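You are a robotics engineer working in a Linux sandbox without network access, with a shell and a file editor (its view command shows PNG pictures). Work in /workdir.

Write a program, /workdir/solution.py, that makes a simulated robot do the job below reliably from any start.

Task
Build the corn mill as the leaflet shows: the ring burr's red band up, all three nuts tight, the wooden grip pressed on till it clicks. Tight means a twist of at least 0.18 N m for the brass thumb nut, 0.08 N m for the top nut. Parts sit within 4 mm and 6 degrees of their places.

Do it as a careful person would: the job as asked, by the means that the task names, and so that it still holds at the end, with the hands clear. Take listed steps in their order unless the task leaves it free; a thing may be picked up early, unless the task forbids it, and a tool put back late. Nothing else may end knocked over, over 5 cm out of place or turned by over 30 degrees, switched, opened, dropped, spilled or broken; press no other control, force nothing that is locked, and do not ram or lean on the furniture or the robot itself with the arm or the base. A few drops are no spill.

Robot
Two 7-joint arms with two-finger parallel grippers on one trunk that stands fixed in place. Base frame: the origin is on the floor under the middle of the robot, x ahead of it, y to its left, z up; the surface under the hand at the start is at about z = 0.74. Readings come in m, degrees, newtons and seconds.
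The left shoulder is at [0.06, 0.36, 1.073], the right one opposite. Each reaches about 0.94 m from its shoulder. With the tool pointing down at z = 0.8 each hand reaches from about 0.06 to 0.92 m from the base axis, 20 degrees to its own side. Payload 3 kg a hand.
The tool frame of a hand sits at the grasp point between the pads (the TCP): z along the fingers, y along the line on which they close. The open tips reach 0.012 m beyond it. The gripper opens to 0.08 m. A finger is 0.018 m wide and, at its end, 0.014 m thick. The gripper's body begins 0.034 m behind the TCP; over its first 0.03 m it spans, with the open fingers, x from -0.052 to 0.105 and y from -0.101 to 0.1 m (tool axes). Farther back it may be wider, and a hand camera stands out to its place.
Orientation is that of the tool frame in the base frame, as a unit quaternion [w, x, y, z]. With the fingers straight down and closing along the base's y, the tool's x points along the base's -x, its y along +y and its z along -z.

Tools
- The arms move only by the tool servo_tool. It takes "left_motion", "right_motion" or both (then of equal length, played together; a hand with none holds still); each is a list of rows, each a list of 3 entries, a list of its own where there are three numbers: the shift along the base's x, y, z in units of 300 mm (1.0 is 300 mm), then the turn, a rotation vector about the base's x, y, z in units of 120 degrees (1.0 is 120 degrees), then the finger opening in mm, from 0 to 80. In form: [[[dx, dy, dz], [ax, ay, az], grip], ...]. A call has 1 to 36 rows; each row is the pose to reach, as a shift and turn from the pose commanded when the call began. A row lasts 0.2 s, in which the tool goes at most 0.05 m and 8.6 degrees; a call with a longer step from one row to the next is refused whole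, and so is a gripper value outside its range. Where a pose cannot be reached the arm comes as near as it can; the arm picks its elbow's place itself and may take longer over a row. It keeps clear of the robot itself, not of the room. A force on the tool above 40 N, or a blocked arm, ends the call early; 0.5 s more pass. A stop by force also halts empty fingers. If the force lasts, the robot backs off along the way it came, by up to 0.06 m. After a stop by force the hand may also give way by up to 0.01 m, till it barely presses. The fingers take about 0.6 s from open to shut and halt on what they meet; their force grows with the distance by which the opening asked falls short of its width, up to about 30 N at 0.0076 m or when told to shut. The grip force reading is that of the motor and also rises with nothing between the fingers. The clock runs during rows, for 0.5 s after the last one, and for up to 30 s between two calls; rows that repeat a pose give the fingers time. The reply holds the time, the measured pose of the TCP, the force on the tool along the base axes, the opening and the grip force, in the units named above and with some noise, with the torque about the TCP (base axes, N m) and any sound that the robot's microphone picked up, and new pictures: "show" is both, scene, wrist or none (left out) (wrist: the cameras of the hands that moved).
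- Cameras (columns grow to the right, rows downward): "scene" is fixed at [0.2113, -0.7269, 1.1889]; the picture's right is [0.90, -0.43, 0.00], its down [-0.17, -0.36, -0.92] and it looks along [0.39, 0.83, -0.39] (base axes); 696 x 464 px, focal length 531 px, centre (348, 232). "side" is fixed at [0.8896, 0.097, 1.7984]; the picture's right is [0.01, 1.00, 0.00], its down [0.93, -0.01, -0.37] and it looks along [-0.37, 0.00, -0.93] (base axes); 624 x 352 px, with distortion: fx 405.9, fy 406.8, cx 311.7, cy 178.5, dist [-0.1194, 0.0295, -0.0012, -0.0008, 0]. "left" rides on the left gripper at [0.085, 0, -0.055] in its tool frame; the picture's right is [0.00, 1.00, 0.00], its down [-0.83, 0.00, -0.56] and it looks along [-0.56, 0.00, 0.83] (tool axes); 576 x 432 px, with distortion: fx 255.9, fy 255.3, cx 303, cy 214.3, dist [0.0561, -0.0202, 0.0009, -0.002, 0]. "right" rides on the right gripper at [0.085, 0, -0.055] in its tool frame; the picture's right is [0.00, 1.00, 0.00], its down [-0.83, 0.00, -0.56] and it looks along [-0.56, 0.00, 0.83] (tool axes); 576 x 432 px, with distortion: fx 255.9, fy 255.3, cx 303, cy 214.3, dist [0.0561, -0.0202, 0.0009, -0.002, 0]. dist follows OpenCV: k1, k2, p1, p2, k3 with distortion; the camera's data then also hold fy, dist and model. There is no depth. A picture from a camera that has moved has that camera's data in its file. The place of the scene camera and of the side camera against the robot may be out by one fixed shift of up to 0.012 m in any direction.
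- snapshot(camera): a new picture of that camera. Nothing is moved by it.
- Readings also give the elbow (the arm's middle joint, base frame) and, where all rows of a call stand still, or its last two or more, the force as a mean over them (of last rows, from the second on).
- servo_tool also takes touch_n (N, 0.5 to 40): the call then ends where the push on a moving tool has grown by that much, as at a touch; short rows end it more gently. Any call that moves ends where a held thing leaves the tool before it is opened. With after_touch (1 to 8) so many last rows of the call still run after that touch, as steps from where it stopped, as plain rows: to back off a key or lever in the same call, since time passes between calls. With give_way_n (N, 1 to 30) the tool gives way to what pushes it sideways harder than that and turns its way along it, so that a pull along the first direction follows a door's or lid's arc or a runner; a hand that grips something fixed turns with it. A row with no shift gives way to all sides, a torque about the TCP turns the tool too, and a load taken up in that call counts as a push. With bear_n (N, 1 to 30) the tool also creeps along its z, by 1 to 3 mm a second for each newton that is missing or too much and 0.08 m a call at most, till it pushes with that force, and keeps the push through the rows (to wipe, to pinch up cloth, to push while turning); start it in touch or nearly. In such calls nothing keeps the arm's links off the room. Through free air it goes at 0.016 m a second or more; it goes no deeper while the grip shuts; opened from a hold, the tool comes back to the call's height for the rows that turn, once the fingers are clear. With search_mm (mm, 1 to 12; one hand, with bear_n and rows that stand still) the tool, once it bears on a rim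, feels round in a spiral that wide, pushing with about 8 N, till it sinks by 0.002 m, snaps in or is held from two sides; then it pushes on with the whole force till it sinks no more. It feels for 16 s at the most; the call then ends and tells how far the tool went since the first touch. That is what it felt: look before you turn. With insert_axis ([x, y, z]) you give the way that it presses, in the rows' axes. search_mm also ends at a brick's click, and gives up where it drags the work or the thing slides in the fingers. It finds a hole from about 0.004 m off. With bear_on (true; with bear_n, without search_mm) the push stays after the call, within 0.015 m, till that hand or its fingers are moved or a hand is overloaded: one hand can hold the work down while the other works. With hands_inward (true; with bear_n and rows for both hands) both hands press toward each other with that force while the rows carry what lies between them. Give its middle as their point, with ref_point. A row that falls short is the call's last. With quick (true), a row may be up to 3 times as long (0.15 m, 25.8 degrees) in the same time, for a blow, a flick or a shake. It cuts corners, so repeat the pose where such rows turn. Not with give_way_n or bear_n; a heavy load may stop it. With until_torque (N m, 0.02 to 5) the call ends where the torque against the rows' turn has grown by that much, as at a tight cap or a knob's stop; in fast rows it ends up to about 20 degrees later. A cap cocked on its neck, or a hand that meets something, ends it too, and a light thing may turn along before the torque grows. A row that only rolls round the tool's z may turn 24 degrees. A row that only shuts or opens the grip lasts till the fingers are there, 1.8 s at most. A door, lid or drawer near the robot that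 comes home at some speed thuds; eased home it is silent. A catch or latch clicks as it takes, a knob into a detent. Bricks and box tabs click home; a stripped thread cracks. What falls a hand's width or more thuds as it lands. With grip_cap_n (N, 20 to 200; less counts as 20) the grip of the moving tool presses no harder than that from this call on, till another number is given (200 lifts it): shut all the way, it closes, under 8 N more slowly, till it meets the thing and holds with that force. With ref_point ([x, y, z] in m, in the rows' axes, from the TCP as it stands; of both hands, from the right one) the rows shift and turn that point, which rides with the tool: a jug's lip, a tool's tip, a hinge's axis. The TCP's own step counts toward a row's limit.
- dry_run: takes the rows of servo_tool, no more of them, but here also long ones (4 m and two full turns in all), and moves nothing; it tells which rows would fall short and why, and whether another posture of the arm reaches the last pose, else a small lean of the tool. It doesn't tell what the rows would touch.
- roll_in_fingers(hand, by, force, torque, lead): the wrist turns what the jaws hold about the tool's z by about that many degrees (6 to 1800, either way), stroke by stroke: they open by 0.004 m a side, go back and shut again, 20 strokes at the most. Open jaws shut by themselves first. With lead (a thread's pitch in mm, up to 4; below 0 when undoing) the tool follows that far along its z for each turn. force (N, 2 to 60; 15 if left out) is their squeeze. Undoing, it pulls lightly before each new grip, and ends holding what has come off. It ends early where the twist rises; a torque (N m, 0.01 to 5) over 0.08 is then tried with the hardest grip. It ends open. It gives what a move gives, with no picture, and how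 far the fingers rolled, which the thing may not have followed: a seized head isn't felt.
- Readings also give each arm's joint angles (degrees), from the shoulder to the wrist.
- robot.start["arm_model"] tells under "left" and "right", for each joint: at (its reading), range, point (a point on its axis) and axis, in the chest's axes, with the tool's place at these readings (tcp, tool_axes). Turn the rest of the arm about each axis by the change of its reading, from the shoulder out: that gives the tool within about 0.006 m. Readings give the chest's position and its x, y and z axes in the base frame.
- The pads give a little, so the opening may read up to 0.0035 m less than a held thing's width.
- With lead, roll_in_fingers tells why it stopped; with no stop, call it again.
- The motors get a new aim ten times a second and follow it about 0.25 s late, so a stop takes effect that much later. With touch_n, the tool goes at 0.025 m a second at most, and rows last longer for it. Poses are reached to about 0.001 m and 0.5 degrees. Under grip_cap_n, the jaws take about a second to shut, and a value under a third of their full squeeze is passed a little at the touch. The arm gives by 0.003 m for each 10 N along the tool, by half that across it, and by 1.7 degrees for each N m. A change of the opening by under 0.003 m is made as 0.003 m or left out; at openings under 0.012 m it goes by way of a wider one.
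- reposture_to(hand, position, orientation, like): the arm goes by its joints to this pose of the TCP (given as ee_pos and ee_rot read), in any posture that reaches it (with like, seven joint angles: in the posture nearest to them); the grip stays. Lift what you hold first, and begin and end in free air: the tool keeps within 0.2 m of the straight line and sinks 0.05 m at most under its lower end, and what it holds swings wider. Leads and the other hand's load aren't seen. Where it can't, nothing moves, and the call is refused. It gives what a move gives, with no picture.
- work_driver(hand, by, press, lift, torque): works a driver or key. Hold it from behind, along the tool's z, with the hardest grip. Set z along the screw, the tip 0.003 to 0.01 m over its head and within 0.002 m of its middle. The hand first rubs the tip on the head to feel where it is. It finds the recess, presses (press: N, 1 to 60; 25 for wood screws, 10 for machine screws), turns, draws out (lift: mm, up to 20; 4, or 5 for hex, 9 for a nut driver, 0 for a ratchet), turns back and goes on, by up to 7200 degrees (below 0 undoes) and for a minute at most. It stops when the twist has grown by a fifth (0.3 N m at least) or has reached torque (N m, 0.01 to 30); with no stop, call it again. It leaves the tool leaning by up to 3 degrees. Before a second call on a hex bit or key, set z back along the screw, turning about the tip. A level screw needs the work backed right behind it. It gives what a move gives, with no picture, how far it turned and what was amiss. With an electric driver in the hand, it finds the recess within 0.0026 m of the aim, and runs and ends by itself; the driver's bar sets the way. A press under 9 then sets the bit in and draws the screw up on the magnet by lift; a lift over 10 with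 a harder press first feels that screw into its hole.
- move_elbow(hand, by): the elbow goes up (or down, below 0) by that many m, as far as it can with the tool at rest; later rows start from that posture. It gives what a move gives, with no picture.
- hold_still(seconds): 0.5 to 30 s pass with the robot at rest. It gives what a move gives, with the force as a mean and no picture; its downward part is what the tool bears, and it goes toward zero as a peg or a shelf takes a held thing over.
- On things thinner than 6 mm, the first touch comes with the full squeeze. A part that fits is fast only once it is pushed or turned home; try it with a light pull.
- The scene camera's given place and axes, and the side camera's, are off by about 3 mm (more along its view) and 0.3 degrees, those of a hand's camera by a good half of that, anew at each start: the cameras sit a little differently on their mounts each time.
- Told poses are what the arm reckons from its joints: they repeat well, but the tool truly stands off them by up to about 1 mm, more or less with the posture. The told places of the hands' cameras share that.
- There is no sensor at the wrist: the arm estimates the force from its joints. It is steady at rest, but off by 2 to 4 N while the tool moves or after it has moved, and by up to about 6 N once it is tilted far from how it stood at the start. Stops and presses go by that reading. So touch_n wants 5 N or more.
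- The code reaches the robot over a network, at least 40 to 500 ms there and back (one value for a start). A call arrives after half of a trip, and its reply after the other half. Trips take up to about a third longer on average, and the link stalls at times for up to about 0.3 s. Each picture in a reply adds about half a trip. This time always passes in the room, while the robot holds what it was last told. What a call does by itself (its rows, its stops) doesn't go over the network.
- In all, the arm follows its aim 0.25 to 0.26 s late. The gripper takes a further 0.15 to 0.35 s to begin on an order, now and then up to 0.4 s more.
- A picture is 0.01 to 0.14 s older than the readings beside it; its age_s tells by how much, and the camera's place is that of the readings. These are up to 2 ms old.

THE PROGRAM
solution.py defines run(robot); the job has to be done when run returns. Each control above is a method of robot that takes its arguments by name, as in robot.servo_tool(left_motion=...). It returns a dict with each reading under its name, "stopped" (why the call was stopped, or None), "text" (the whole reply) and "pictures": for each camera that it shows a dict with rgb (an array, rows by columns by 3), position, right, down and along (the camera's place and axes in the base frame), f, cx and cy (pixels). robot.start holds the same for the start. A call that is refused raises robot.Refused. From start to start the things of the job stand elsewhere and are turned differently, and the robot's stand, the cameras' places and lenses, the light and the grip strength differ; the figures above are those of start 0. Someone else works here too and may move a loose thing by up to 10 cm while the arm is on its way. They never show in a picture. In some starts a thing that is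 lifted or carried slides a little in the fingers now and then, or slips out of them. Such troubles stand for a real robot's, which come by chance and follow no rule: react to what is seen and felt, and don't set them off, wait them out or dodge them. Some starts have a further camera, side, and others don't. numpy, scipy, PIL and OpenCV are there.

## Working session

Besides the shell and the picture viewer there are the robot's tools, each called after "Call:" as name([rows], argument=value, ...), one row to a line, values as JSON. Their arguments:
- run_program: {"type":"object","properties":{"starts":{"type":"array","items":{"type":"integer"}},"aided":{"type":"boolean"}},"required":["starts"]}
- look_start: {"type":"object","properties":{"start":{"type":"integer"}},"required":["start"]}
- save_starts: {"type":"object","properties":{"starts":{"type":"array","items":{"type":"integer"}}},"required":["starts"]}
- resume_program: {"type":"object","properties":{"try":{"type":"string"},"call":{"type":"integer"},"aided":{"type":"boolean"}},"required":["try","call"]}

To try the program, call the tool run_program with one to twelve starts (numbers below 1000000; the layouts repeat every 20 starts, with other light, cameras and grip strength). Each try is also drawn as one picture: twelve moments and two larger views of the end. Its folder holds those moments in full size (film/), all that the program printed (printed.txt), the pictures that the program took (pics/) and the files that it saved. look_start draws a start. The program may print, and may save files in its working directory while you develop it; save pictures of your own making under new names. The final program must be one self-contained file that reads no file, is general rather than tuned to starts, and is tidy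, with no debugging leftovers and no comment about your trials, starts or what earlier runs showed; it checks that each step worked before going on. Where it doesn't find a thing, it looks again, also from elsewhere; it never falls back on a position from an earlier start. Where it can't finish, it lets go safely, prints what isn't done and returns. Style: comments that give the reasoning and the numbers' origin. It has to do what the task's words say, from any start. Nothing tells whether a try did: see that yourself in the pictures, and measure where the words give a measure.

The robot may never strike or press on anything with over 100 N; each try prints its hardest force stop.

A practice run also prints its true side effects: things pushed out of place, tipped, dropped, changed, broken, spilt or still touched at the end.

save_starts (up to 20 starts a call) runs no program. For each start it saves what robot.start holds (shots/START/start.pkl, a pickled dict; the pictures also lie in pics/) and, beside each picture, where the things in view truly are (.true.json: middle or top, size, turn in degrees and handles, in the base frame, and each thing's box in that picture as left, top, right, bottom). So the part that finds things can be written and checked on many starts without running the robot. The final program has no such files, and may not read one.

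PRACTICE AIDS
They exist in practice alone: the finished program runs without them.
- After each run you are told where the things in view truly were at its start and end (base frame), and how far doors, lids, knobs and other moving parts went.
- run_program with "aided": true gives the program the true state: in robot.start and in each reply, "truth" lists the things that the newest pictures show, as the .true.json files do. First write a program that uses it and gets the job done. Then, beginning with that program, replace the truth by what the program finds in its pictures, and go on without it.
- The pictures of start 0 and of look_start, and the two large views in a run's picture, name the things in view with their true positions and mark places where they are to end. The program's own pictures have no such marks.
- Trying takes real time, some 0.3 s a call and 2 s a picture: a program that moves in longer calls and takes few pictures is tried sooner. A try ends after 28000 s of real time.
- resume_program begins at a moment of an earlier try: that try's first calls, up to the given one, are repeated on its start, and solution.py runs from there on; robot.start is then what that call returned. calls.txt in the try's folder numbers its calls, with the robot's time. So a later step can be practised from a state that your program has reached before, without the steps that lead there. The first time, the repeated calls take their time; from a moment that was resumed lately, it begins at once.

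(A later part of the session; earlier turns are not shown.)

View /workdir/v/a.png

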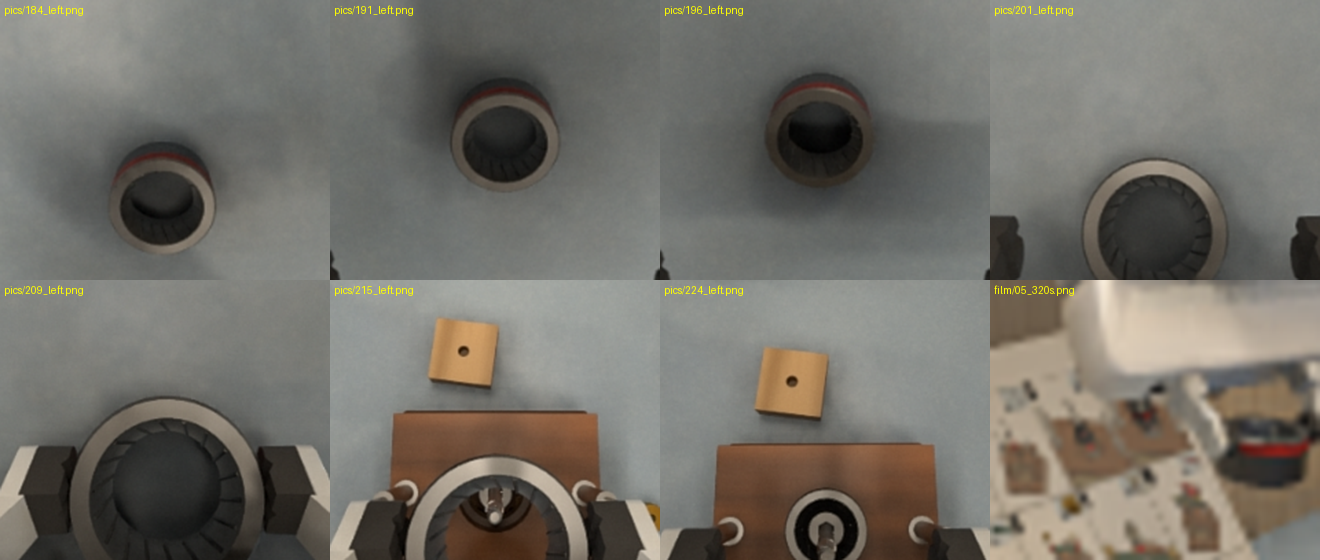

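```bash
cd /workdir && cat src/g_porter.py
```

```text
# ---------------------------------------------------------------- finding, taking and putting down loose parts

@dataclass(eq=False)
class Hold:
    """A way to take a part."""
    width: float  # what the opening then reads, mm
    tool: np.ndarray  # the tool's pose in the part's axes
    cost: float = 0.0
    spare: float = 0.0  # how much wider than usual the fingers open, mm

    @property
    def opening(self):
        """For the way down to the part. Fingers that only press on it are shut all along."""
        return self.width and self.width + 14 + self.spare

    @property
    def release(self):
        return self.width + 8 + self.spare


@dataclass
class Plan:
    cost: float
    hold: Hold
    pick: Option
    place: Option = None


HOVER, NEAR = 60, 28  # mm over the hold: from where the hand looks at a part before it takes it
ABOVE_MILL = TABLE + 215 * MM  # the spindle's top is at 193 mm
FINGERS_ABOVE_MILL = ABOVE_MILL + 15 * MM  # for the TCP
IN_STAND = shift(z=6)  # the spindle's pose in its block


def cheapest(plans):
    return min(plans, key=lambda plan: plan.cost, default=None)


def passes(part, pose, tool, opening):
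    """Can the open hand go straight down to a part, or up from it?"""
    return all(apart(hand_shape(round(opening)), raised(tool, height), part.shape, pose) > 1 * MM
               for height in (0, 8, 16, 25, 40))


def landings(part, offset):
    """The poses over the base's origin in which a part that is held so can be let go, the most upright first.

    The hand tilts by 75 degrees at most. Where it would touch the table, the part falls the last mm. One that was
    upside down needs two such turns, and from a lean of 100 degrees it stays on its side for the second.
    """
    by_ends = abs(offset[1, 2]) > 0.7
    upright = 0 if by_ends else math.degrees(math.atan2(offset[0, 2], -offset[2, 2]))
    hands = [hand_down(0, tilt)
             for tilt in np.linspace(*np.clip([upright, upright - math.copysign(100, upright)], -75, 75), 21)]
    if by_ends and not part.waists:  # a bar on its edge falls flat from a lean of 29 degrees on
        hands = [turn("x", math.copysign(33, offset[1, 2])) @ hand_down()]
    for hand in hands:
        pose = part.shape.laid(hand @ offset, np.zeros(2))
        fall = max(0.0, 2 * MM - hand_shape(30).height(pose @ inverse(offset)))
        if fall < 9 * MM:
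            yield moved(pose, UP * fall)


def turning_holds(part):
    """Holds on a part that has fallen over; those cost least that leave it most upright.

    The fingers close along the level line across its axis, so that it rises as the hand tilts the other way. Where
    there is no room for that, they take a short part by its ends, just to bring it into the open.
    """
    pose, shape, holds = part.pose, part.shape, []
    bearing, steep = math.degrees(math.atan2(pose[1, 2], pose[0, 2])), abs(pose[2, 2])
    if not part.waists and steep > 0.7:  # a flat part that lies askew is held as usual
        return [replace(hold, tool=twist @ hold.tool) for hold in part.holds for twist in part.turns]
    grasps = [(width, apply(pose, UP * z * MM) + y * MM * turn("z", bearing + side)[:3, 1], side)
              for width, y, z in part.waists for side in range(0, 360, 30 if steep > 0.99 else 180)]
    length = shape.solids[0].high[2]
    if length < 40 * MM and (steep < 0.35 or not part.waists):
        top = apply(pose, np.r_[shape.middle[:2], length / 2]) + UP * shape.high[1]
        grasps += [(length / MM, top + UP * (-8 if part.waists else 2) * MM, side) for side in (90, 270)]
    for (width, place, side), tilt in product(grasps, range(-60, 61, 10) if part.waists else (0,)):
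        tool = moved(hand_down(bearing + side, tilt), place)
        rise = max(0.0, 2 - hand_shape(80).height(tool) / MM)  # up to 13 mm, the pads still reach the part's axis
        hold = Hold(width, inverse(pose) @ raised(tool, rise))
        landing = next(landings(part, inverse(hold.tool)), None)
        if rise < 13 and landing is not None and passes(part, pose, pose @ hold.tool, hold.opening) and (
                not part.waists or passes(part, landing, landing @ hold.tool, hold.release)):
            tilted = 2 + 2 * (landing @ hold.tool)[2, 2]  # 0 for a hand that ends upright, 2 for a level one
            hold.cost = lean_of(landing) / 5 + (rise + part.shape.height(landing) / MM) / 3 + tilted
            holds.append(hold)
    return holds


def rakes(part, ahead):
    """Places for the shut fingers close behind a part that has fallen over, to push it ahead over the table."""
    pose, bearing = part.pose, math.degrees(math.atan2(ahead[1], ahead[0]))
    for yaw, tilt in product(range(0, 360, 90), (0, 25, 50, -20)):
        tool = moved(hand_down(bearing + yaw, tilt), apply(pose, part.shape.middle))
        tool = raised(tool, 2.5 - hand_shape(0).height(tool) / MM)
        starts = (moved(tool, -back * MM * ahead) for back in range(12, 100, 3))
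        if (start := next((each for each in starts if passes(part, pose, each, 0)), None)) is not None:
            yield Hold(0, inverse(pose) @ moved(start, -3 * MM * ahead), cost=abs(tilt) / 25)


class Porter:
    def __init__(self, robot, things, mill):
        readings = dict(robot.start)
        self.robot, self.things, self.mill = robot, things, mill
        self.arms = [Arm(robot, side, readings) for side in ("left", "right")]
        self.eyes = Eyes(robot, self.arms, things)
        self.planner = Planner(self.arms, things, mill)
        self.tries = Counter()  # how often an arm, a hold or a nut has been tried in this step
        self.last_sides = np.zeros((2, 3))  # the tool's y in the last two views
        self.slid = Counter()  # how often a hand has slid each thing over the table

    # -------- looking

    def survey(self, leaflet, wall):
        """Each hand looks at its half of the table twice, from well above the leaflet's top (0.27 m)."""
        views = {arm: [] for arm in self.arms}
        for x, y, z, tilt in ((0.45, 0.28, 1.18, 40), (0.56, 0.22, 1.20, 15)):  # the camera's place
            for arm, sign in zip(self.arms, (1, -1)):
                arm.set_grip(80)
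                tool = moved(hand_down(0, tilt), [x, y * sign, z]) @ shift(*-self.eyes.mounts[arm][:3, 3] / MM)
                self.planner.hop(arm, arm.kinematics.easiest(tool))
            for arm in self.arms:
                views[arm].append((self.eyes.shoot(arm), arm.pose))
        for arm in self.arms:
            self.eyes.calibrate(arm, [self.robot.start["pictures"][arm.side]] + [shot for shot, _ in views[arm]])
        pictures = [self.eyes.develop(arm, *view) for arm in self.arms for view in views[arm]]
        bare, viewed = map_table(pictures)
        self.eyes.table = find_table(bare, viewed)
        wall.pose = on_table(self.eyes.table[1, 0], 0)
        leaflet.pose = self.eyes.measure(leaflet, find_leaflet(bare, self.eyes.table), pictures, 9, (-1.5, 0, 1.5)).pose
        wall.lost = leaflet.lost = False
        self.eyes.search(self.missing(), pictures)

    def missing(self):
        return [thing for thing in self.things if thing.lost and thing.tint]

    def view(self, point, distance, tilts=(30, 10)):
        """A picture of a point, from a side that a hand gets to well and hasn't just looked from; else None."""
        ahead = apply(self.eyes.mounts[self.arms[0]], np.array([0, 0, distance]))
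        hands = [hand_down(yaw, tilt) for yaw in range(0, 360, 45) for tilt in tilts]
        tools = [moved(hand, point - apply(hand, ahead)) for hand in hands]
        sides = np.array([hand[:3, 1] for hand in hands])
        stale = 2 * (sides @ self.last_sides.T).max(1)
        options = self.planner.options(self.arms, [[raised(tool, HOVER), tool] for tool in tools], 80)
        for option in sorted(options, key=lambda option: option.cost + stale[option.number])[:4]:
            with suppress(NoWay):
                self.planner.start(option)
                option.arm.set_grip(80)
                option.arm.advance(option.way[-1], 10)
                self.last_sides = np.array([self.last_sides[1], sides[option.number]])
                return self.eyes.look(option.arm)
        return None

    def seek_in_stand(self, part):
        """The spindle may have slid back into its block."""
        last = part.pose
        self.find(part.stand)
        part.ride_on(part.stand)
        part.offset = IN_STAND
        picture = self.view(apply(part.pose, part.shape.middle), 0.25, (10, -10))
        if not (picture and self.locate(part, picture)):
            part.pose = last
            part.lose()

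    def seek_fallen(self, part, picture):
        """Looks closely, from three sides, at what might be a fallen part in a picture."""
        for spot in self.eyes.spots(part, [picture])[:4]:
            close = [self.view(spot, 0.18 + part.shape.radius, (10, -10)) for _ in range(3 * part.lost)]
            if any(close):
                self.eyes.examine(part, spot, [*filter(None, close), picture])

    def find(self, thing):
        """Looks for a lost thing where it was last, and then all over the table."""
        if thing.lost and thing.stand:
            self.seek_in_stand(thing)
        low, high = self.eyes.table
        places = [np.array([x, y, TABLE]) for x in (low[0] + 0.18, high[0] - 0.25)
                  for y in np.linspace(low[1] + 0.15, high[1] - 0.15, 4)]
        if thing.pose is not None:
            last = np.r_[thing.pose[:2, 3], TABLE]
            places = [last] + sorted(places, key=lambda place: np.linalg.norm(place - last))
        for place in places:
            picture = self.view(place, 0.36) if thing.lost else None
            if picture:
                self.eyes.search(self.missing(), [picture])
                if thing.lost and thing.fell:
                    self.seek_fallen(thing, picture)
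        if thing.lost:
            thing.fell = bool(thing.holds)  # the next search reckons with that, too
            raise Trouble(f"the {thing.name} is nowhere to be seen")

    def locate(self, part, picture):
        """Measures a part and what it stands on, and tells whether they are there."""
        if part.root is self.mill:
            self.eyes.measure_mill(self.mill, picture)
        else:
            self.eyes.confirm(part.root, picture)
        if part.root.lost:
            return False
        return part.root is not part.stand or self.eyes.measure_pin(part, picture)

    # -------- choosing an arm, a hold and a way

    def movable(self, *but):
        """The things on the table that a hand can move out of the way."""
        roots = [thing.root for thing in self.planner.standing() if thing.holds]
        return [root for root in roots if not root.lost and root not in [self.mill, *(thing.root for thing in but)]]

    def picks(self, part, hold, arms, onward=lambda tool: [], waiting=(), load=None):
        """Plans to get down to a part. `onward` gives the poses that the hand has to go on to from there."""
        tools = [part.pose @ twist @ hold.tool for twist in part.turns[:1 if part.fell else None]]
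        ways = [[raised(tool, HOVER), raised(tool, NEAR), tool, *onward(tool)] for tool in tools]
        options = self.planner.options(arms, ways, hold.opening, load, [part], self.movable(part, *waiting))
        return [Plan(option.cost + hold.cost + self.tries[option.arm, hold] ** 2 + self.tries[option.arm],
                     hold, option) for option in options]

    def plan_carry(self, part, way, twists):
        """The best arm and hold to pick a part up and to take it along a way, twisted about its axis as suits."""
        plans = []
        for hold in sorted(part.holds, key=lambda hold: hold.cost):
            if plans and cheapest(plans).cost < hold.cost + 1.5:
                break
            ways = [[pose @ twist @ hold.tool for pose in way] for twist in twists]
            places = self.planner.options(self.arms, ways, hold.release, (part.shape, inverse(hold.tool)), [part],
                                          self.movable(part))
            for plan in self.picks(part, hold, {place.arm for place in places}) if places else ():
                place = next(place for place in places if place.arm is plan.pick.arm)
                plans.append(Plan(plan.cost + place.cost, hold, plan.pick, place))
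        return cheapest(plans)

    def plan_slide(self, part, spots, waiting=()):
        """The best way to slide a part straight to one of some spots, which are given best first."""
        holds = [hold for hold in part.slides if self.picks(part, hold, self.arms, waiting=waiting)]
        middle, ignore, plans = apply(part.pose, part.shape.middle), [part, *self.movable()], []
        enough = min(3 * MM, self.planner.room(part.shape, part.pose, ignore) - 2 * MM)  # it may lean on something
        for spot in spots if holds or part.fell else ():
            offset = np.r_[spot - middle[:2], 0]
            path = [moved(part.pose, share * offset) for share in np.linspace(0, 1, 12)]
            if min(self.planner.room(part.shape, pose, ignore) for pose in path) > enough:
                for hold in rakes(part, unit(offset)) if part.fell else holds:
                    plans += self.picks(part, hold, self.arms, lambda tool: [moved(tool, offset)], waiting,
                                        None if part.fell else (part.shape, inverse(hold.tool)))
            if plans and (cheapest(plans).cost < 10 or len(plans) > 40):
                break
        return cheapest(plans)

    def free_spots(self, part, keep_clear, toll=0.15):
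        """Places on the table for a part's middle, the best first: roomy, near, and well within both arms' reach.

        `toll` is how much room a longer way has to gain.
        """
        low, high = self.eyes.table
        points = CELLS[::4, ::4].reshape(-1, 3) + UP * 20 * MM
        placed = [(thing.shape, thing.pose) for thing in self.planner.standing([part])] + list(keep_clear)
        room = np.min([shape.distance(apply(inverse(pose), points)) for shape, pose in placed]
                      + [*(points[:, :2] - low).T, *(high - points[:, :2]).T], 0) - part.shape.radius
        way = np.linalg.norm(points - apply(part.pose, part.shape.middle), axis=1)
        cost = (toll * way - np.minimum(room, 0.09)
                + 0.3 * np.maximum(0, np.linalg.norm((points[:, :2] - [0.55, 0]) * [2, 1], axis=1) - 0.3))
        # A part that has fallen into a corner may have to come out by way of a narrow place.
        usable = (room + part.shape.radius > 30 * MM) & (way > 40 * MM) if part.fell else room > 10 * MM
        spots = []
        for point in points[usable][np.argsort(cost[usable]), :2]:
            if all(np.linalg.norm(point - spot) > 50 * MM for spot in spots):
                spots.append(point)
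        return spots

    # -------- handling

    def surround(self, part, plan):
        """Takes the open fingers down to a part, and looks twice on the way: someone may have moved things."""
        arm, hold = plan.pick.arm, plan.hold
        self.tries.update([arm, (arm, hold)])
        part.pose = planned = part.pose @ part.turns[plan.pick.number]
        arm.set_grip(hold.opening)
        self.planner.start(plan.pick)
        for height in (NEAR, 4):
            picture = self.eyes.look(arm)
            self.locate(part, picture)
            self.eyes.review(picture, part.root)
            if part.root.lost or gap(part.pose, planned) > 10 * MM:
                self.tries.subtract([arm, (arm, hold)])
                raise Trouble(f"the {part.name} isn't where it was")
            tool = part.pose @ hold.tool
            if self.planner.rate([arm.pose, tool], hold.opening, ignore=[part], needed=0)[0] == np.inf:
                raise Trouble(f"there is no room beside the {part.name}")
            if arm.advance(raised(tool, height), 5) > 4:
                raise Trouble(f"the hand met something on its way to the {part.name}")
        arm.move(tool, 2)

    def pinch(self, part, plan):
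        """Shuts the fingers on a part; their opening tells whether they got it."""
        arm = plan.pick.arm
        self.surround(part, plan)
        arm.set_grip(0)
        if not -5 < arm.opening - plan.hold.width < 3:  # the pads give by up to 3.5 mm
            arm.set_grip(plan.hold.opening)
            if part.root is not self.mill:
                part.lose()
            raise Trouble(f"the fingers didn't get the {part.name}")
        return arm

    def take(self, part, plan):
        """Lifts a part. A look before that tells how it sits in the fingers, as its height is still known."""
        arm = self.pinch(part, plan)
        if part.base is None:
            found = self.eyes.measure(part, part.pose, [self.eyes.look(arm)], 4)
            part.pose = found.pose if found.support > FOUND else part.pose
        lift = max(HOVER, (ABOVE_MILL - part.pose[2, 3]) / MM if part.root is self.mill else 0)
        part.ride_on(arm)
        arm.held, arm.release = part, max(plan.hold.release, part.holds[0].release)
        arm.move(raised(arm.pose, lift), 15)
        return arm

    def slide(self, part, plan):
        arm = self.pinch(part, plan)
        start = arm.pose
        arm.move(moved(start, plan.pick.way[-1][:3, 3] - plan.pick.way[-2][:3, 3]), 8, touch_n=15)
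        part.pose = moved(part.pose, arm.pose[:3, 3] - start[:3, 3])
        self.slid[part] += 1
        arm.set_grip(plan.hold.opening)
        arm.move(raised(arm.pose, HOVER))
        if part.fell:
            part.lose()
        else:
            self.eyes.confirm(part, self.eyes.look(arm))

    def plan_landing(self, arm, keep_clear):
        """Where the held part goes: back into its stand, or on a free spot. Gives that stand, the pose and the way."""
        part, spots = arm.held, self.free_spots(arm.held, keep_clear)[:12]
        wanted = 90 if part.stand else 0  # what needs a stand is laid flat
        attitudes = sorted(landings(part, part.offset), key=lambda landing: abs(lean_of(landing) - wanted))
        choices = ((None, [moved(turn("z", yaw) @ landing, [*spot, 0]) for yaw in range(0, 360, 30)])
                   for landing in attitudes for spot in spots)
        if part.stand:
            choices = chain([(part.stand, [part.stand.pose @ IN_STAND @ twist for twist in part.turns])], choices)
        for stand, poses in choices:
            ways = [[raised(pose, height) @ inverse(part.offset) for height in (HOVER, 2)] for pose in poses]
            if options := self.planner.options([arm], ways, arm.release, None if stand else (part.shape, part.offset)):
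                return stand, poses[options[0].number], options[0]
        raise Trouble(f"there is no place to put the {part.name} down")

    def put_down(self, arm, keep_clear=()):
        part = arm.held
        stand, pose, option = self.plan_landing(arm, keep_clear)
        self.planner.start(option)
        picture, height = self.eyes.look(arm), part.pose[2, 3]
        with suppress(Trouble):  # then it is lowered as it was taken
            self.eyes.measure_load(part, picture)
        self.eyes.review(picture, stand)
        if stand:
            planned = stand.pose
            self.eyes.confirm(stand, picture)
            pose = stand.pose @ inverse(planned) @ pose
            if stand.lost or gap(stand.pose, planned) > 10 * MM or not arm.lower(raised(pose, -1)):
                raise Trouble(f"the {part.name} doesn't go back into its stand")
        elif self.planner.room(part.shape, pose) < 1.5 * MM:
            raise Trouble(f"the spot for the {part.name} is taken")
        else:  # whether it has slid down the pads, the touch on the table tells better than the picture
            part.pose = moved(part.pose, UP * max(0.0, height - part.pose[2, 3]))
        stands = stand or arm.sink(raised(pose, -1)) and lean_of(pose) < 4 and part.shape.height(pose) < 3 * MM
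        arm.let_go(stand)
        arm.move(raised(arm.pose, HOVER))
        if stands:
            part.pose = pose if stand else part.shape.laid(turn("z", yaw_of(pose)), apply(pose, part.shape.middle))
        if not (stands and self.locate(part, self.eyes.look(arm)) and gap(part.pose, pose) < 10 * MM):
            part.lose()
            self.find(part)

    def plan_lift(self, part, waiting):
        plans = []
        for hold in sorted(turning_holds(part) if part.fell else part.holds, key=lambda hold: hold.cost):
            if plans and cheapest(plans).cost < hold.cost + 0.5:
                break
            plans += self.picks(part, hold, self.arms, waiting=waiting)
        return cheapest(plans)

    def set_aside(self, part, keep_clear=(), waiting=()):
        """Moves a part to a roomy spot, and stands it up. `waiting` are the parts for whose sake that is done."""
        lift = self.plan_lift(part, waiting)
        toll = 0.9 / 3 ** self.slid[part]  # a short slide first; if that didn't help, a longer one
        plan = lift or self.plan_slide(part, self.free_spots(part, keep_clear, toll), waiting)
        if plan is None:
            # What seems to have fallen is sought anew, as it may be something else. What stands is next treated as
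            # fallen, for which there are more holds, and rakes.
            part.lost, part.fell = part.fell, bool(part.holds)
            raise Trouble(f"no hand gets at the {part.name}")
        self.clear(plan.pick.blockers, [*keep_clear, *plan.pick.sweep], [*waiting, part])
        if lift:
            self.put_down(self.take(part, plan), keep_clear)
        else:
            self.slide(part, plan)

    def clear(self, blockers, keep_clear, waiting):
        for blocker in dict.fromkeys(blockers):
            self.set_aside(blocker, keep_clear, waiting)

    def fetch(self, part, way, twists):
        """Brings a part to the start of a way, after clearing that. Gives the arm and the part's twist on the way."""
        for _ in range(6):
            self.find(part.root)
            plan = None if part.fell else self.plan_carry(part, way, twists)
            if plan is None:  # it can't be held as needed, as it stands or lies
                self.set_aside(part)
            elif blockers := plan.pick.blockers + plan.place.blockers:
                self.clear(blockers[:1], plan.pick.sweep + plan.place.sweep, [])
            else:
                arm = self.take(part, plan)
                self.planner.travel(arm, plan.place.joints)
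                return arm, twists[plan.place.number]
        raise Trouble(f"no hand can fit the {part.name}")

    def recover(self):
        """After trouble the hands rise clear, and what they hold goes back on the table."""
        for arm in self.arms:
            if not arm.held and arm.grip == 0 and arm.opening > 1.5:
                arm.set_grip(arm.opening + 14)
            low = (ABOVE_MILL - arm.held.pose[2, 3] if arm.held else FINGERS_ABOVE_MILL - arm.pose[2, 3]) / MM
            if low > 0:
                arm.move(raised(arm.pose, low), touch_n=15)
            if arm.held:
                self.put_down(arm)
```

```bash
cd /workdir && cat src/c_arms.py
```

```text
# ---------------------------------------------------------------- the arms

TOUCH = 6  # N; the force reading is off by up to 4 N while the arm moves


class Trouble(Exception):
    """A step didn't work; the message says how."""


class Slip(Trouble):
    """The held part has left the fingers."""


class NoWay(Trouble):
    """There is no free way for a move, or the robot refuses it. Nothing has moved."""


class Kinematics:
    """One arm's geometry, from the axes that the robot tells. Joint angles are in radians; all works on batches."""

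    def __init__(self, model, chest):
        self.at = np.radians(model["at"])
        self.low, self.high = np.radians(model["range"]).T
        self.points = np.array(model["point"]) + chest
        self.axes = unit(np.array(model["axis"], float))
        self.mirror = np.sign(self.axes[0, 2])  # the left arm is the right one's mirror image
        self.column = np.linspace(self.points[0], self.points[0] - 0.3 * UP, 7)  # what the shoulder stands on
        self.cross = np.array([np.cross(np.eye(3), axis) for axis in self.axes])
        self.tool = moved(np.eye(4), np.array(model["tcp"]) + chest)
        self.tool[:3, :3] = Rotation.from_matrix(np.array(model["tool_axes"]).T).as_matrix()

    def chain(self, joints):
        """The tool's pose, and each joint's point and axis."""
        angle = (np.atleast_2d(joints) - self.at)[..., None, None]
        steps = np.tile(np.eye(4), angle.shape[:2] + (1, 1))
        steps[..., :3, :3] += np.sin(angle) * self.cross + (1 - np.cos(angle)) * (self.cross @ self.cross)
        steps[..., :3, 3] = self.points - (steps[..., :3, :3] @ self.points[..., None])[..., 0]
        for joint in range(1, 7):
            steps[:, joint] = steps[:, joint - 1] @ steps[:, joint]
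        points = (steps[..., :3, :3] @ self.points[..., None])[..., 0] + steps[..., :3, 3]
        return steps[:, 6] @ self.tool, points, (steps[..., :3, :3] @ self.axes[..., None])[..., 0]

    def jacobian(self, joints):
        """The tool's pose and how it follows the joints; a radian of turn weighs like 0.3 m."""
        tool, points, axes = self.chain(joints)
        return tool, np.concatenate([np.cross(axes, tool[:, None, :3, 3] - points), 0.3 * axes], 2).transpose(0, 2, 1)

    def solve(self, poses, seeds, rounds=25, relax=0.0):
        """Damped least squares. With relax, the spare freedom takes the joints off their limits."""
        joints = np.array(seeds, float)
        middle, half = (self.high + self.low) / 2, (self.high - self.low) / 2
        for count in range(rounds):
            tool, jacobian = self.jacobian(joints)
            twist = Rotation.from_matrix(poses[:, :3, :3] @ tool[:, :3, :3].transpose(0, 2, 1)).as_rotvec()
            error = np.c_[poses[:, :3, 3] - tool[:, :3, 3], 0.3 * twist]
            wish = -((joints - middle) / half) ** 7 * relax * (count < rounds - 6)
            rest = error[..., None] - jacobian @ wish[..., None]
            back = jacobian.transpose(0, 2, 1)
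            change = wish + (back @ np.linalg.solve(jacobian @ back + 1e-4 * np.eye(6), rest))[..., 0]
            change /= np.maximum(1, np.abs(change).max(1) / 0.35)[:, None]
            joints = np.clip(joints + change, self.low, self.high)
        return joints, np.linalg.norm(error, axis=1) < 1 * MM

    def strain(self, joints):
        """How awkward postures are: near a joint's limit or a singularity, or with twisted links. About 0 is easy."""
        joints = np.atleast_2d(joints)
        room = np.degrees(np.minimum(joints - self.low, self.high - joints))
        weakest = np.linalg.svd(self.jacobian(joints)[1], compute_uv=False)[:, -1]
        return ((np.maximum(0, 1 - room / 22) ** 2).sum(1) * 6 + np.maximum(0, 1 - weakest / 0.09) ** 2 * 8
                + 0.35 * joints[:, 2] ** 2 + 0.2 * joints[:, 4] ** 2)

    def postures(self, poses):
        """Six postures for each pose, in six blocks, and their strains (infinite where the pose wasn't reached)."""
        away = poses[:, :3, 3] - self.points[0]
        bearing = np.arctan2(away[:, 1], away[:, 0]) * self.mirror
        # The search starts with the elbow up or swung to either side, and the last joint wound either way.
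        seeds = np.radians([[swing, 15, -swing, 130, 0, 45, roll] for swing in (0, -55, 55) for roll in (-140, 40)])
        seeds = (seeds[:, None] + bearing[:, None] * np.eye(7)[0]).reshape(-1, 7)
        joints, reached = self.solve(np.tile(poses, (6, 1, 1)), np.clip(seeds, self.low, self.high), 45, 0.5)
        return joints, np.where(reached, self.strain(joints), np.inf)

    def easiest(self, pose):
        joints, strain = self.postures(pose[None])
        return joints[strain.argmin()]

    def links(self, joints):
        """Centres of the balls that wrap the arm from its shoulder to its last joint, seven from corner to corner.

        Shoulder and elbow are over 0.2 m wide, and the forearm passes the wrist on the inner side, 0.13 m out.
        """
        tool, points, axes = self.chain(joints)
        shoulder, upper, elbow, wrist, flange = (points[:, joint] for joint in (1, 2, 3, 4, 6))
        ahead, inward = self.mirror * axes[:, 4], self.mirror * axes[:, 5]
        corners = np.stack([shoulder - 0.07 * axes[:, 1], shoulder + 0.07 * axes[:, 1], shoulder, upper,
                            elbow - 0.055 * axes[:, 3], elbow + 0.055 * axes[:, 3], wrist - 0.31 * ahead, wrist,
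                            wrist - 0.2 * ahead + 0.03 * inward, wrist + 0.075 * inward, wrist,
                            flange - 0.14 * tool[:, :3, 2]], 1)
        return np.linspace(corners[:, :-1], corners[:, 1:], 7, axis=2).reshape(len(corners), -1, 3)

    def balls(self, joints):
        """Centres of balls that wrap the whole arm in one posture, with its column and its hand."""
        hand = apply(self.chain(joints)[0][0], hand_shape(80).outline[::50])
        return np.vstack([self.column, self.links(joints)[0], hand])


class Arm:
    """One arm with its hand. All moves are worked out from the measured pose."""

    def __init__(self, robot, side, readings):
        self.robot, self.side, self.readings = robot, side, readings
        self.kinematics = Kinematics(robot.start["arm_model"][side], np.array(robot.start["chest position"]))
        self.grip = 80.0  # the opening asked for, mm
        self.held = None  # the part in the fingers
        self.release = 80.0  # the opening that lets go of it
        self.clicked = False  # the microphone picked up a snap
        self.berth = 0.0  # the extra room that its links are given, once they have touched something
        # Where it waits: out on its own side, where the other arm never needs to go.
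        sign = -self.kinematics.mirror
        self.parking = self.kinematics.easiest(moved(hand_down(45 * sign), [0.30, 0.70 * sign, 1.15]))

    def reading(self, name):
        return np.array(self.readings[f"{self.side}_{name}"], float)

    @property
    def pose(self):
        pose = moved(np.eye(4), self.reading("ee_pos"))
        pose[:3, :3] = Rotation.from_quat(np.roll(self.reading("ee_rot"), -1)).as_matrix()
        return pose

    @property
    def joints(self):
        return np.radians(self.reading("joint angles"))

    @property
    def opening(self):
        return float(self.reading("gripper_width")) / MM

    @property
    def force(self):
        """The force on the tool, in N. Its zero drifts by a few N from posture to posture."""
        return self.reading("contact_force")

    @property
    def push(self):
        return self.force[2]

    def call(self, control, **arguments):
        try:
            reply = getattr(self.robot, control)(**arguments)
        except self.robot.Refused as refusal:
            raise NoWay(f"the {self.side} arm can't move so") from refusal
        self.readings.update(reply)
        self.clicked |= bool(re.search("heard.*(snap|click)", reply["text"]))
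        if self.held and (self.opening < 1.5 or "left the tool" in (reply["stopped"] or "")):
            part, self.held = self.held, None
            part.lose()
            raise Slip(f"the {part.name} slipped out of the fingers")
        if "leant on" in reply["text"]:
            self.berth += 10 * MM
            raise Trouble(f"the {self.side} arm touched something")
        return reply

    def servo(self, rows, **options):
        """Rows of (shift in m, rotation vector in degrees). Tells whether a stop that the options ask for came."""
        motion = [[list(offset / 0.3), list(twist / 120), float(self.grip)] for offset, twist in rows]
        stopped = self.call("servo_tool", **{f"{self.side}_motion": motion}, **options)["stopped"]
        if stopped and not options:
            raise Trouble(f"the {self.side} arm was stopped: {stopped}")
        return bool(stopped)

    def move(self, target, step=20.0, **options):
        """Goes straight to a pose, by `step` mm a row (0.2 s)."""
        offset, twist = target[:3, 3] - self.pose[:3, 3], rotation_between(self.pose, target)
        count = max(1, math.ceil(max(np.linalg.norm(offset) / MM / step, np.linalg.norm(twist) / min(8, step))))
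        for done in range(0, count, 36):
            shares = np.arange(1, min(36, count - done) + 1) / count
            if self.servo([(offset * share, twist * share) for share in shares], **options):
                return True
        return False

    def put(self, pose, step=20.0, **options):
        """Moves so that the held part gets to a pose."""
        return self.move(pose @ inverse(self.held.offset), step, **options)

    def advance(self, target, step=4.0):
        """Moves till it meets something, and tells the mm that are left. A first stop may be the reading's drift."""
        if self.move(target, step, touch_n=TOUCH) and gap(self.pose, target) > 3 * MM:
            self.move(moved(self.pose, 1.5 * MM * unit(self.pose[:3, 3] - target[:3, 3])))
            self.move(target, step, touch_n=TOUCH)
        return gap(self.pose, target) / MM

    def sink(self, goal):
        """Lowers the held part straight to a pose, and tells whether it got there."""
        self.advance(goal @ inverse(self.held.offset), 3)
        return self.held.pose[2, 3] - goal[2, 3] < 3.5 * MM

    def lower(self, goal):
        """Like `sink`, but where the part lands on a rim, the hand feels round for the hole.

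        A loose pin is dragged along by that, so at last the part is lifted and set down 2 mm to each side.
        """
        part, free = self.held, self.push
        if self.sink(goal):
            return True
        for _ in range(2):
            self.stay(3, bear_n=9, search_mm=4, insert_axis=[0, 0, -1])
            self.unload(free)
            if self.sink(moved(part.pose, UP * min(0, goal[2, 3] - part.pose[2, 3]))):
                return True
        for bearing in range(0, 360, 60):
            aside = moved(goal, 2 * MM * turn("z", bearing)[:3, 0])
            self.move(raised(self.pose, 2))
            self.put(moved(aside, UP * (part.pose[2, 3] - aside[2, 3])), touch_n=2 * TOUCH)
            if self.sink(aside):
                return True
        return False

    def roll(self, degrees, step=24.0, sink=0.0, **options):
        """Turns the downward tool clockwise as seen from above, going down by `sink` mm meanwhile."""
        if count := math.ceil(abs(degrees) / step):
            shares, axis = np.arange(1, count + 1) / count, self.pose[:3, 2]
            self.servo([(axis * sink * MM * share, axis * degrees * share) for share in shares], **options)

    def nudge(self, offset, **options):
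        """Shifts the arm's aim by a few mm, however far the tool follows."""
        if np.any(offset):
            self.servo([(offset * MM * share, np.zeros(3)) for share in (0.5, 1)], **options)

    def stay(self, rows=1, **options):
        return self.servo([(np.zeros(3), np.zeros(3))] * rows, **options)

        self.grip = min(80.0, opening)
        self.stay(2)

    def let_go(self, base=None):
        """Opens the fingers; the part stays on the table, or on another thing."""
        self.held.ride_on(base)
        self.held = None
        self.set_grip(self.release)

    def press(self, force, free):
        """Shifts the arm's aim till the downward tool pushes with a force. `free` is the reading in free air."""
        for _ in range(6):
            missing = force + self.force - free
            if np.linalg.norm(missing) < 2.5:
                break
            self.nudge(np.clip(missing * [0.25, 0.25, 0.42], -7, 7))  # mm for each N: the give of arm and pads

    def unload(self, free):
        """Rises till the push is back at what it read in free air. The arm gives by 0.3 mm for each N."""
        for _ in range(8):
            if self.push < free + 3.5:
                break
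            self.nudge(UP * min(0.3 * (self.push - free), 5))

    def reposture(self, joints):
        pose = self.kinematics.chain(joints)[0][0]
        orientation = np.roll(Rotation.from_matrix(pose[:3, :3]).as_quat(), 1)
        stopped = self.call("reposture_to", hand=self.side, position=list(pose[:3, 3]), orientation=list(orientation),
                            like=list(np.degrees(joints)))["stopped"]
        if stopped:
            raise Trouble(f"the {self.side} arm was stopped on its way: {stopped}")
```

```bash
cd /workdir && cat src/d_planner.py && grep -n "def measure_load" -A32 src/f_eyes.py && cat runs/047_start401/printed.txt
```

```text
# ---------------------------------------------------------------- what stands where, and ways among it

@dataclass(eq=False)
class Thing:
    name: str
    shape: Shape
    tint: tuple = None  # see Picture.tints
    symmetry: int = 0  # after how many degrees about its axis it is as before; 0 if it is round
    holds: tuple = ()  # how the hand can take it
    slides: tuple = ()  # how the hand can slide it over the table, where it can't take it
    waists: tuple = ()  # where the hand can take a round part that has fallen over: (width, y, z) in mm
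    base: object = None  # the thing or the arm that it rides on; None on the table
    offset: np.ndarray = None  # its pose in the axes of that

    def __post_init__(self):
        self.lost = self.offset is None  # it has to be looked for
        self.fell = False  # it may lie any way
        self.stand = self.base  # what it is put back on; None for the table

    @property
    def pose(self):
        if self.base is None:
            return self.offset
        return None if self.base.pose is None else self.base.pose @ self.offset

    @pose.setter
    def pose(self, pose):
        self.offset = pose if self.base is None else inverse(self.base.pose) @ pose

    @property
    def root(self):
        """The lowest thing of the stack that it is in."""
        return self.base.root if isinstance(self.base, Thing) else self

    @property
    def turns(self):
        """The turns about its axis that make no difference to it."""
        return [turn("z", yaw) for yaw in range(0, 360, self.symmetry or 15)]

    @property
    def oriented(self):
        """Does a turn about the vertical make a difference to it?"""
        return bool(self.symmetry or self.fell and 10 < lean_of(self.pose) < 170)

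    def ride_on(self, base):
        pose, self.base = self.pose, base
        self.pose, self.lost, self.fell = pose, False, False

    def lose(self):
        """It has to be sought on the table, under where it was."""
        self.offset, self.base = on_table(*self.pose[:2, 3], yaw_of(self.pose)), None
        self.lost, self.fell = True, bool(self.holds)


@dataclass
class Option:
    """A way that an arm can go."""
    cost: float
    arm: Arm
    number: int  # which of the ways that were offered
    way: list  # the tool's poses
    joints: np.ndarray  # the posture at its start
    sweep: list  # (shape, pose) of the hand and its load along it
    blockers: list  # what has to be moved first


FAR = 40 * MM  # clearances beyond this are all the same
LINK_RADIUS = 60 * MM
SELF_GAP = 29 * MM  # the robot refuses postures in which it comes nearer to itself
FOLD_GAP = 128 * MM  # the same for the middles of one arm's wrist and shoulder


def apart(shape, pose, other, other_pose):
    """Distance between two shapes, up to FAR."""
    relative = inverse(other_pose) @ pose
    middle = apply(relative, shape.middle)
    if np.linalg.norm(middle - np.clip(middle, other.low, other.high)) > shape.radius + FAR:
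        return FAR
    return min(other.nearest(apply(relative, shape.outline), FAR),
               shape.nearest(apply(inverse(relative), other.outline), FAR))


class Planner:
    """Clearances in the room, and travel by ways that keep them."""

    def __init__(self, arms, things, mill):
        self.arms, self.things, self.mill = arms, things, mill
        self.missed = []  # (arm, posture) for each time in this step that no way led there

    def other(self, arm):
        return next(each for each in self.arms if each is not arm)

    def standing(self, ignore=()):
        ignore = [*ignore, *(arm.held for arm in self.arms)]
        return [t for t in self.things if t.pose is not None and t not in ignore and t.root not in ignore]

    def room(self, shape, pose, ignore=()):
        """Distance of a shape from the nearest thing."""
        return min([FAR] + [apart(shape, pose, t.shape, t.pose) for t in self.standing(ignore)])

    def link_room(self, arm, joints, parked=False):
        """For each posture: how far the links are from the table and the things, and the arm from the robot."""
        far, other = LINK_RADIUS + 2 * FAR, self.other(arm)
        tools, balls = arm.kinematics.chain(joints)[0], arm.kinematics.links(joints)
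        things = [t.shape.nearest(apply(inverse(t.pose), balls), far) for t in self.standing()]
        outer = np.min([*things, balls[..., 2].min(1) - TABLE], 0) - arm.berth
        its = other.kinematics.balls(other.parking if parked else other.joints)
        in_hand = (np.vstack([its, arm.kinematics.column]) - tools[:, None, :3, 3]) @ tools[:, :3, :3]
        inner = np.minimum(hand_shape(80).nearest(in_hand, far),
                           cdist(balls.reshape(-1, 3), its).reshape(len(balls), -1).min(1) - LINK_RADIUS)
        folded = np.array([cdist(each[:14], each[49:]).min() for each in balls]) - FOLD_GAP  # shoulder and wrist
        # The robot itself guards the gaps between its own parts, so a third of the room does there.
        return np.minimum(outer - LINK_RADIUS, 3 * np.minimum(inner - LINK_RADIUS - SELF_GAP, folded))

    def travel_room(self, arm, joints):
        """The least clearance of the whole arm with its load."""
        tool = arm.kinematics.chain(joints)[0][0]
        shapes = [(hand_shape(round(arm.opening)), tool)]
        shapes += [(arm.held.shape, tool @ arm.held.offset)] if arm.held else []
        return min(*self.link_room(arm, joints), *(min(self.room(shape, at), shape.height(at)) for shape, at in shapes))

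    def passable(self, arm, start, end, end_rooms):
        """Can the joints turn evenly from one posture to another?

        25 mm of room are asked, except near ends that have less themselves.
        """
        path = np.linspace(start, end, 3 + int(np.abs(end - start).max() / math.radians(0.5)))
        tools = arm.kinematics.chain(path)[0]
        hand = np.array([apply(tool, corners_of(hand_shape(0))) for tool in tools])
        steps = np.linalg.norm(np.diff(np.concatenate([hand, arm.kinematics.links(path)], 1), axis=0), axis=2).max(1)
        next_look = 0.0
        for joints, tool, covered in zip(path[1:-1], tools[1:], np.cumsum(steps)):
            if covered >= next_look:  # nothing can be met before some point of the arm has moved by the room it had
                room = self.travel_room(arm, joints)
                if room < min(25 * MM, *(0.7 * end_rooms + 0.08 * np.array([gap(tool, at) for at in tools[[0, -1]]]))):
                    return False
                next_look = covered + room
        return True

    def hops(self, arm, start, end):
        """The robot turns its joints evenly only if the tool stays near the straight line, so long ways are halved."""
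        places = arm.kinematics.chain(np.linspace(start, end, 9))[0][:, :3, 3]
        bulge = np.linalg.norm(places - np.linspace(places[0], places[-1], 9), axis=1).max()
        sink = min(places[0, 2], places[-1, 2]) - places[:, 2].min()
        if bulge < 0.12 and sink < 0.03 and np.abs(end - start).max() < math.radians(200):
            return [end]
        return self.hops(arm, start, (start + end) / 2) + self.hops(arm, (start + end) / 2, end)

    @staticmethod
    def ladder(arm, joints):
        """Postures with the tool higher and higher over its place, or as near to that as the arm gets."""
        kinematics = arm.kinematics
        pose, rungs = kinematics.chain(joints)[0][0], [joints]
        for rise in np.arange(0.05, max(0.06, TABLE + 0.45 - pose[2, 3]), 0.06):
            joints = kinematics.solve(moved(pose, UP * rise)[None], joints[None], 10)[0][0]
            rungs.append(np.clip(joints, kinematics.low + 0.08, kinematics.high - 0.08))
        return rungs

    def route(self, arm, goal):
        """The shortest free way to a posture, by the ladders over both ends and their middle, or with the arm drawn in.

        Only the links on what is so far the shortest way get checked.
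        """
        start = arm.joints
        ladders = [self.ladder(arm, joints) for joints in (start, goal, (start + goal) / 2)]
        drawn_in = [np.r_[ladder[0][0], np.radians([-10, 0, 120, 0, 70]), ladder[0][6]] for ladder in ladders]
        nodes = np.array([start, goal] + [rung for ladder in ladders for rung in ladder[1:]] + drawn_in)
        rooms = np.array([self.travel_room(arm, joints) for joints in nodes])
        usable = (rooms > np.clip(0.7 * rooms[:2].min(), 0, 25 * MM)) | (np.arange(len(nodes)) < 2)
        nodes, rooms = nodes[usable], rooms[usable]
        lengths = np.abs(nodes[:, None] - nodes).max(2) + 0.7  # each hop also takes time to start and stop
        if arm.held:  # a load is carried no higher than it has to be
            heights = arm.kinematics.chain(nodes)[0][:, 2, 3] - TABLE
            lengths += 1.5 * (heights[:, None] + heights)
        checked = set()
        while True:
            total, previous = dijkstra(lengths, indices=1, return_predecessors=True)
            if np.isinf(total[0]):
                raise NoWay(f"no free way for the {arm.side} arm")
            path = [0]
            while path[-1] != 1:
                path.append(previous[path[-1]])
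            for a, b in pairwise(path):
                if (a, b) not in checked and not self.passable(arm, nodes[a], nodes[b], rooms[[a, b]]):
                    lengths[a, b] = lengths[b, a] = np.inf
                    break
                checked.add((a, b))
            else:
                return [hop for a, b in pairwise(path) for hop in self.hops(arm, nodes[a], nodes[b])]

    def hop(self, arm, joints, splits=2):
        """The robot refuses a few hops that look fine from here; those are tried in halves."""
        try:
            arm.reposture(joints)
        except NoWay:
            if not splits:
                raise
            self.hop(arm, (arm.joints + joints) / 2, splits - 1)
            self.hop(arm, joints, splits - 1)

    def travel(self, arm, goal):
        try:
            for joints in self.route(arm, goal):
                self.hop(arm, joints)
        except NoWay:
            self.missed.append((arm, goal))
            raise

    def park(self, arm):
        if np.abs(arm.joints - arm.parking).max() > 0.1:
            self.travel(arm, arm.parking)

    def start(self, option):
        """Takes an arm to the start of its way, and the other one out of it."""
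        self.park(self.other(option.arm))
        self.travel(option.arm, option.joints)

    def postures_along(self, arm, ways):
        """For each way of tool poses: the best posture to start it in, and what the worst moment of it then costs."""
        kinematics = arm.kinematics
        starts, costs = [], []
        # Near the shoulder a posture may serve one end of a way only, so it is sought from both ends.
        for order in (slice(None), slice(None, None, -1)):
            joints, cost = kinematics.postures(ways[:, order][:, 0])
            poses, postures = np.tile(ways, (6, 1, 1, 1)).transpose(1, 0, 2, 3), [joints]
            for targets in poses[order][1:]:
                joints, reached = kinematics.solve(targets, postures[-1], 12)
                smooth = reached & (np.abs(joints - postures[-1]).max(1) < math.radians(40))
                cost = np.where(smooth, np.maximum(cost, kinematics.strain(joints)), np.inf)
                postures.append(joints)
            postures, alive = postures[order], cost < np.inf
            if alive.any():
                above = [kinematics.solve(shift(z=z) @ poses[0], postures[0], 6)[0] for z in (55, 130)]
                room = np.min([self.link_room(arm, each[alive], parked=True) for each in above + postures], 0)
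                cost[alive] += np.where(room > 4 * MM, 8 * np.maximum(0, 1 - room / (30 * MM)) ** 2, np.inf)
            misses = sum(np.abs(postures[0] - goal).max(1) < 0.35 for whose, goal in self.missed if whose is arm)
            cost += np.where(misses < 2, 10 * misses, np.inf)
            starts.append(postures[0])
            costs.append(cost)
        starts, costs = np.reshape(starts, (-1, len(ways), 7)), np.reshape(costs, (-1, len(ways)))
        return starts[costs.argmin(0), np.arange(len(ways))], costs.min(0)

    def rate(self, way, opening, load=None, ignore=(), movable=(), needed=1.5 * MM):
        """A way's cost, sweep and blockers. Room costs nothing from 12 mm on; with less than needed it is blocked."""
        hand = hand_shape(round(opening))
        if hand.height(way[-1]) < 1 * MM:
            return np.inf, [], []
        poses = [between(start, end, share) for start, end in pairwise(way[::-1])
                 for share in np.linspace(0, 1, 2 + int(gap(start, end) / (25 * MM)))]
        hands = [(hand, pose) for pose in poses]
        sweep = hands + ([(load[0], pose @ load[1]) for pose in poses] if load else [])
        fitting = load and (way[-1] @ load[1])[2, 3] > TABLE + 3 * MM  # then the load is meant to touch the mill
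        least, blockers = FAR, []
        for thing in sorted(self.standing(ignore), key=lambda thing: thing.root in movable):
            room, pose = FAR, thing.pose
            for placed in hands if fitting and thing.root is self.mill else sweep:
                room = min(room, apart(*placed, thing.shape, pose))
                if room < needed:
                    break
            if thing.root in movable and room < 4 * MM:  # it may have been seen from afar only
                blockers.append(thing.root)
            elif room < needed:
                return np.inf, [], []
            else:
                least = min(least, room)
        return 8 * max(0.0, 1 - least / (12 * MM)) ** 2 + 15 * len(blockers), sweep, blockers

    def options(self, arms, ways, opening, load=None, ignore=(), movable=()):
        """The ways (lists of tool poses) that an arm can go, the cheapest first. A load is (shape, pose in hand)."""
        rated = [self.rate(way, opening, load, ignore, movable) for way in ways]
        free, found = [number for number, (cost, *_) in enumerate(rated) if cost < np.inf], []
        for arm in arms if free else ():
            for number, joints, strain in zip(free, *self.postures_along(arm, np.array(ways)[free])):
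                cost, sweep, blockers = rated[number]
                if strain < np.inf:
                    cost += strain + 0.1 * np.abs(joints - arm.joints).max()
                    found.append(Option(cost, arm, number, ways[number], joints, sweep, blockers))
        return sorted(found, key=lambda option: option.cost)
289:    def measure_load(self, part, picture):
290-        """How the held part sits in the fingers. It can slide down the pads and swing about the line between them."""
291-        pose, tool, fits = part.pose, part.base.pose, []
292-        level, middle = moved(turn("z", yaw_of(tool)), tool[:3, 3]), apply(pose, part.shape.middle)
293-        for sag in range(0, 25, 6):
294-            prior = raised(pose, -sag)
295-            start = scan(part.shape, prior, [picture], 4.5, 0.75, axes=across(unit(middle - picture.eye)))
296-            fits.append(self.refit(part, picture, (1.2, 0.7, 4, 1, 4, part.oriented), start, frame=level, prior=prior))
297-        found = max(fits, key=evidence_of)
298-        if np.linalg.norm(apply(found.pose, part.shape.middle) - middle) < 2 * MM:
299-            # It hasn't slid. Then its depth is known better from where it stood than from its size in the picture.
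300-            found = self.refit(part, picture, (0.5, 0.5, 0.5, 0.5, 2, 0.5 * part.oriented), found.pose, frame=level,
301-                               reaches=(2, 1.5))
302-        if found.support < FOUND:
303-            raise Trouble(f"the {part.name} doesn't show in the fingers as it should")
304-        part.pose = found.pose
305-
306-    def measure_rise(self, part, picture, way):
307-        """Seeks a part all along the way (a vector) that it may be short of its seat, and gives the best fit."""
308-        pose, fits = part.pose, []
309-        axes = unit(np.array([way, np.cross(way, pose[:3, 3] - picture.eye)]))
310-        spread = (1, 1, 2, 1.5, 1.5, part.oriented) if way[2] > np.hypot(*way[:2]) else (1, 2, 1, 1, 1, 1)
311-        for share in np.linspace(0, 1, 2 + int(np.linalg.norm(way) / (7 * MM))):
312-            start = moved(pose, share * way)
313-            start = scan(part.shape, start, [picture], 4, 1, covers=self.covers(part, pose), axes=axes)
314-            fits.append(self.refit(part, picture, spread, start, prior=start, reaches=(3, 2, 1.5)))
315-            if fits[-1].support > SURE and fits[-1].points > 25:
316-                break
317-        return max(fits, key=lambda found: found.support * min(found.points, 25))
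318-
319-    def measure_crank(self, crank, picture):
320-        """Tells whether the crank shows. It may point any way about the spindle, and droops by some degrees."""
321-        pose = moved(turn("y", 3.5), crank.pose[:3, 3])
Trouble: the crank slipped out of the fingers.
Trouble: the right arm was stopped on its way: stopped (right hand): the force on the tool passed its limit at 40 N (the readings are from after the stop); the commanded pose is now the measured one.
The mill is built.
```

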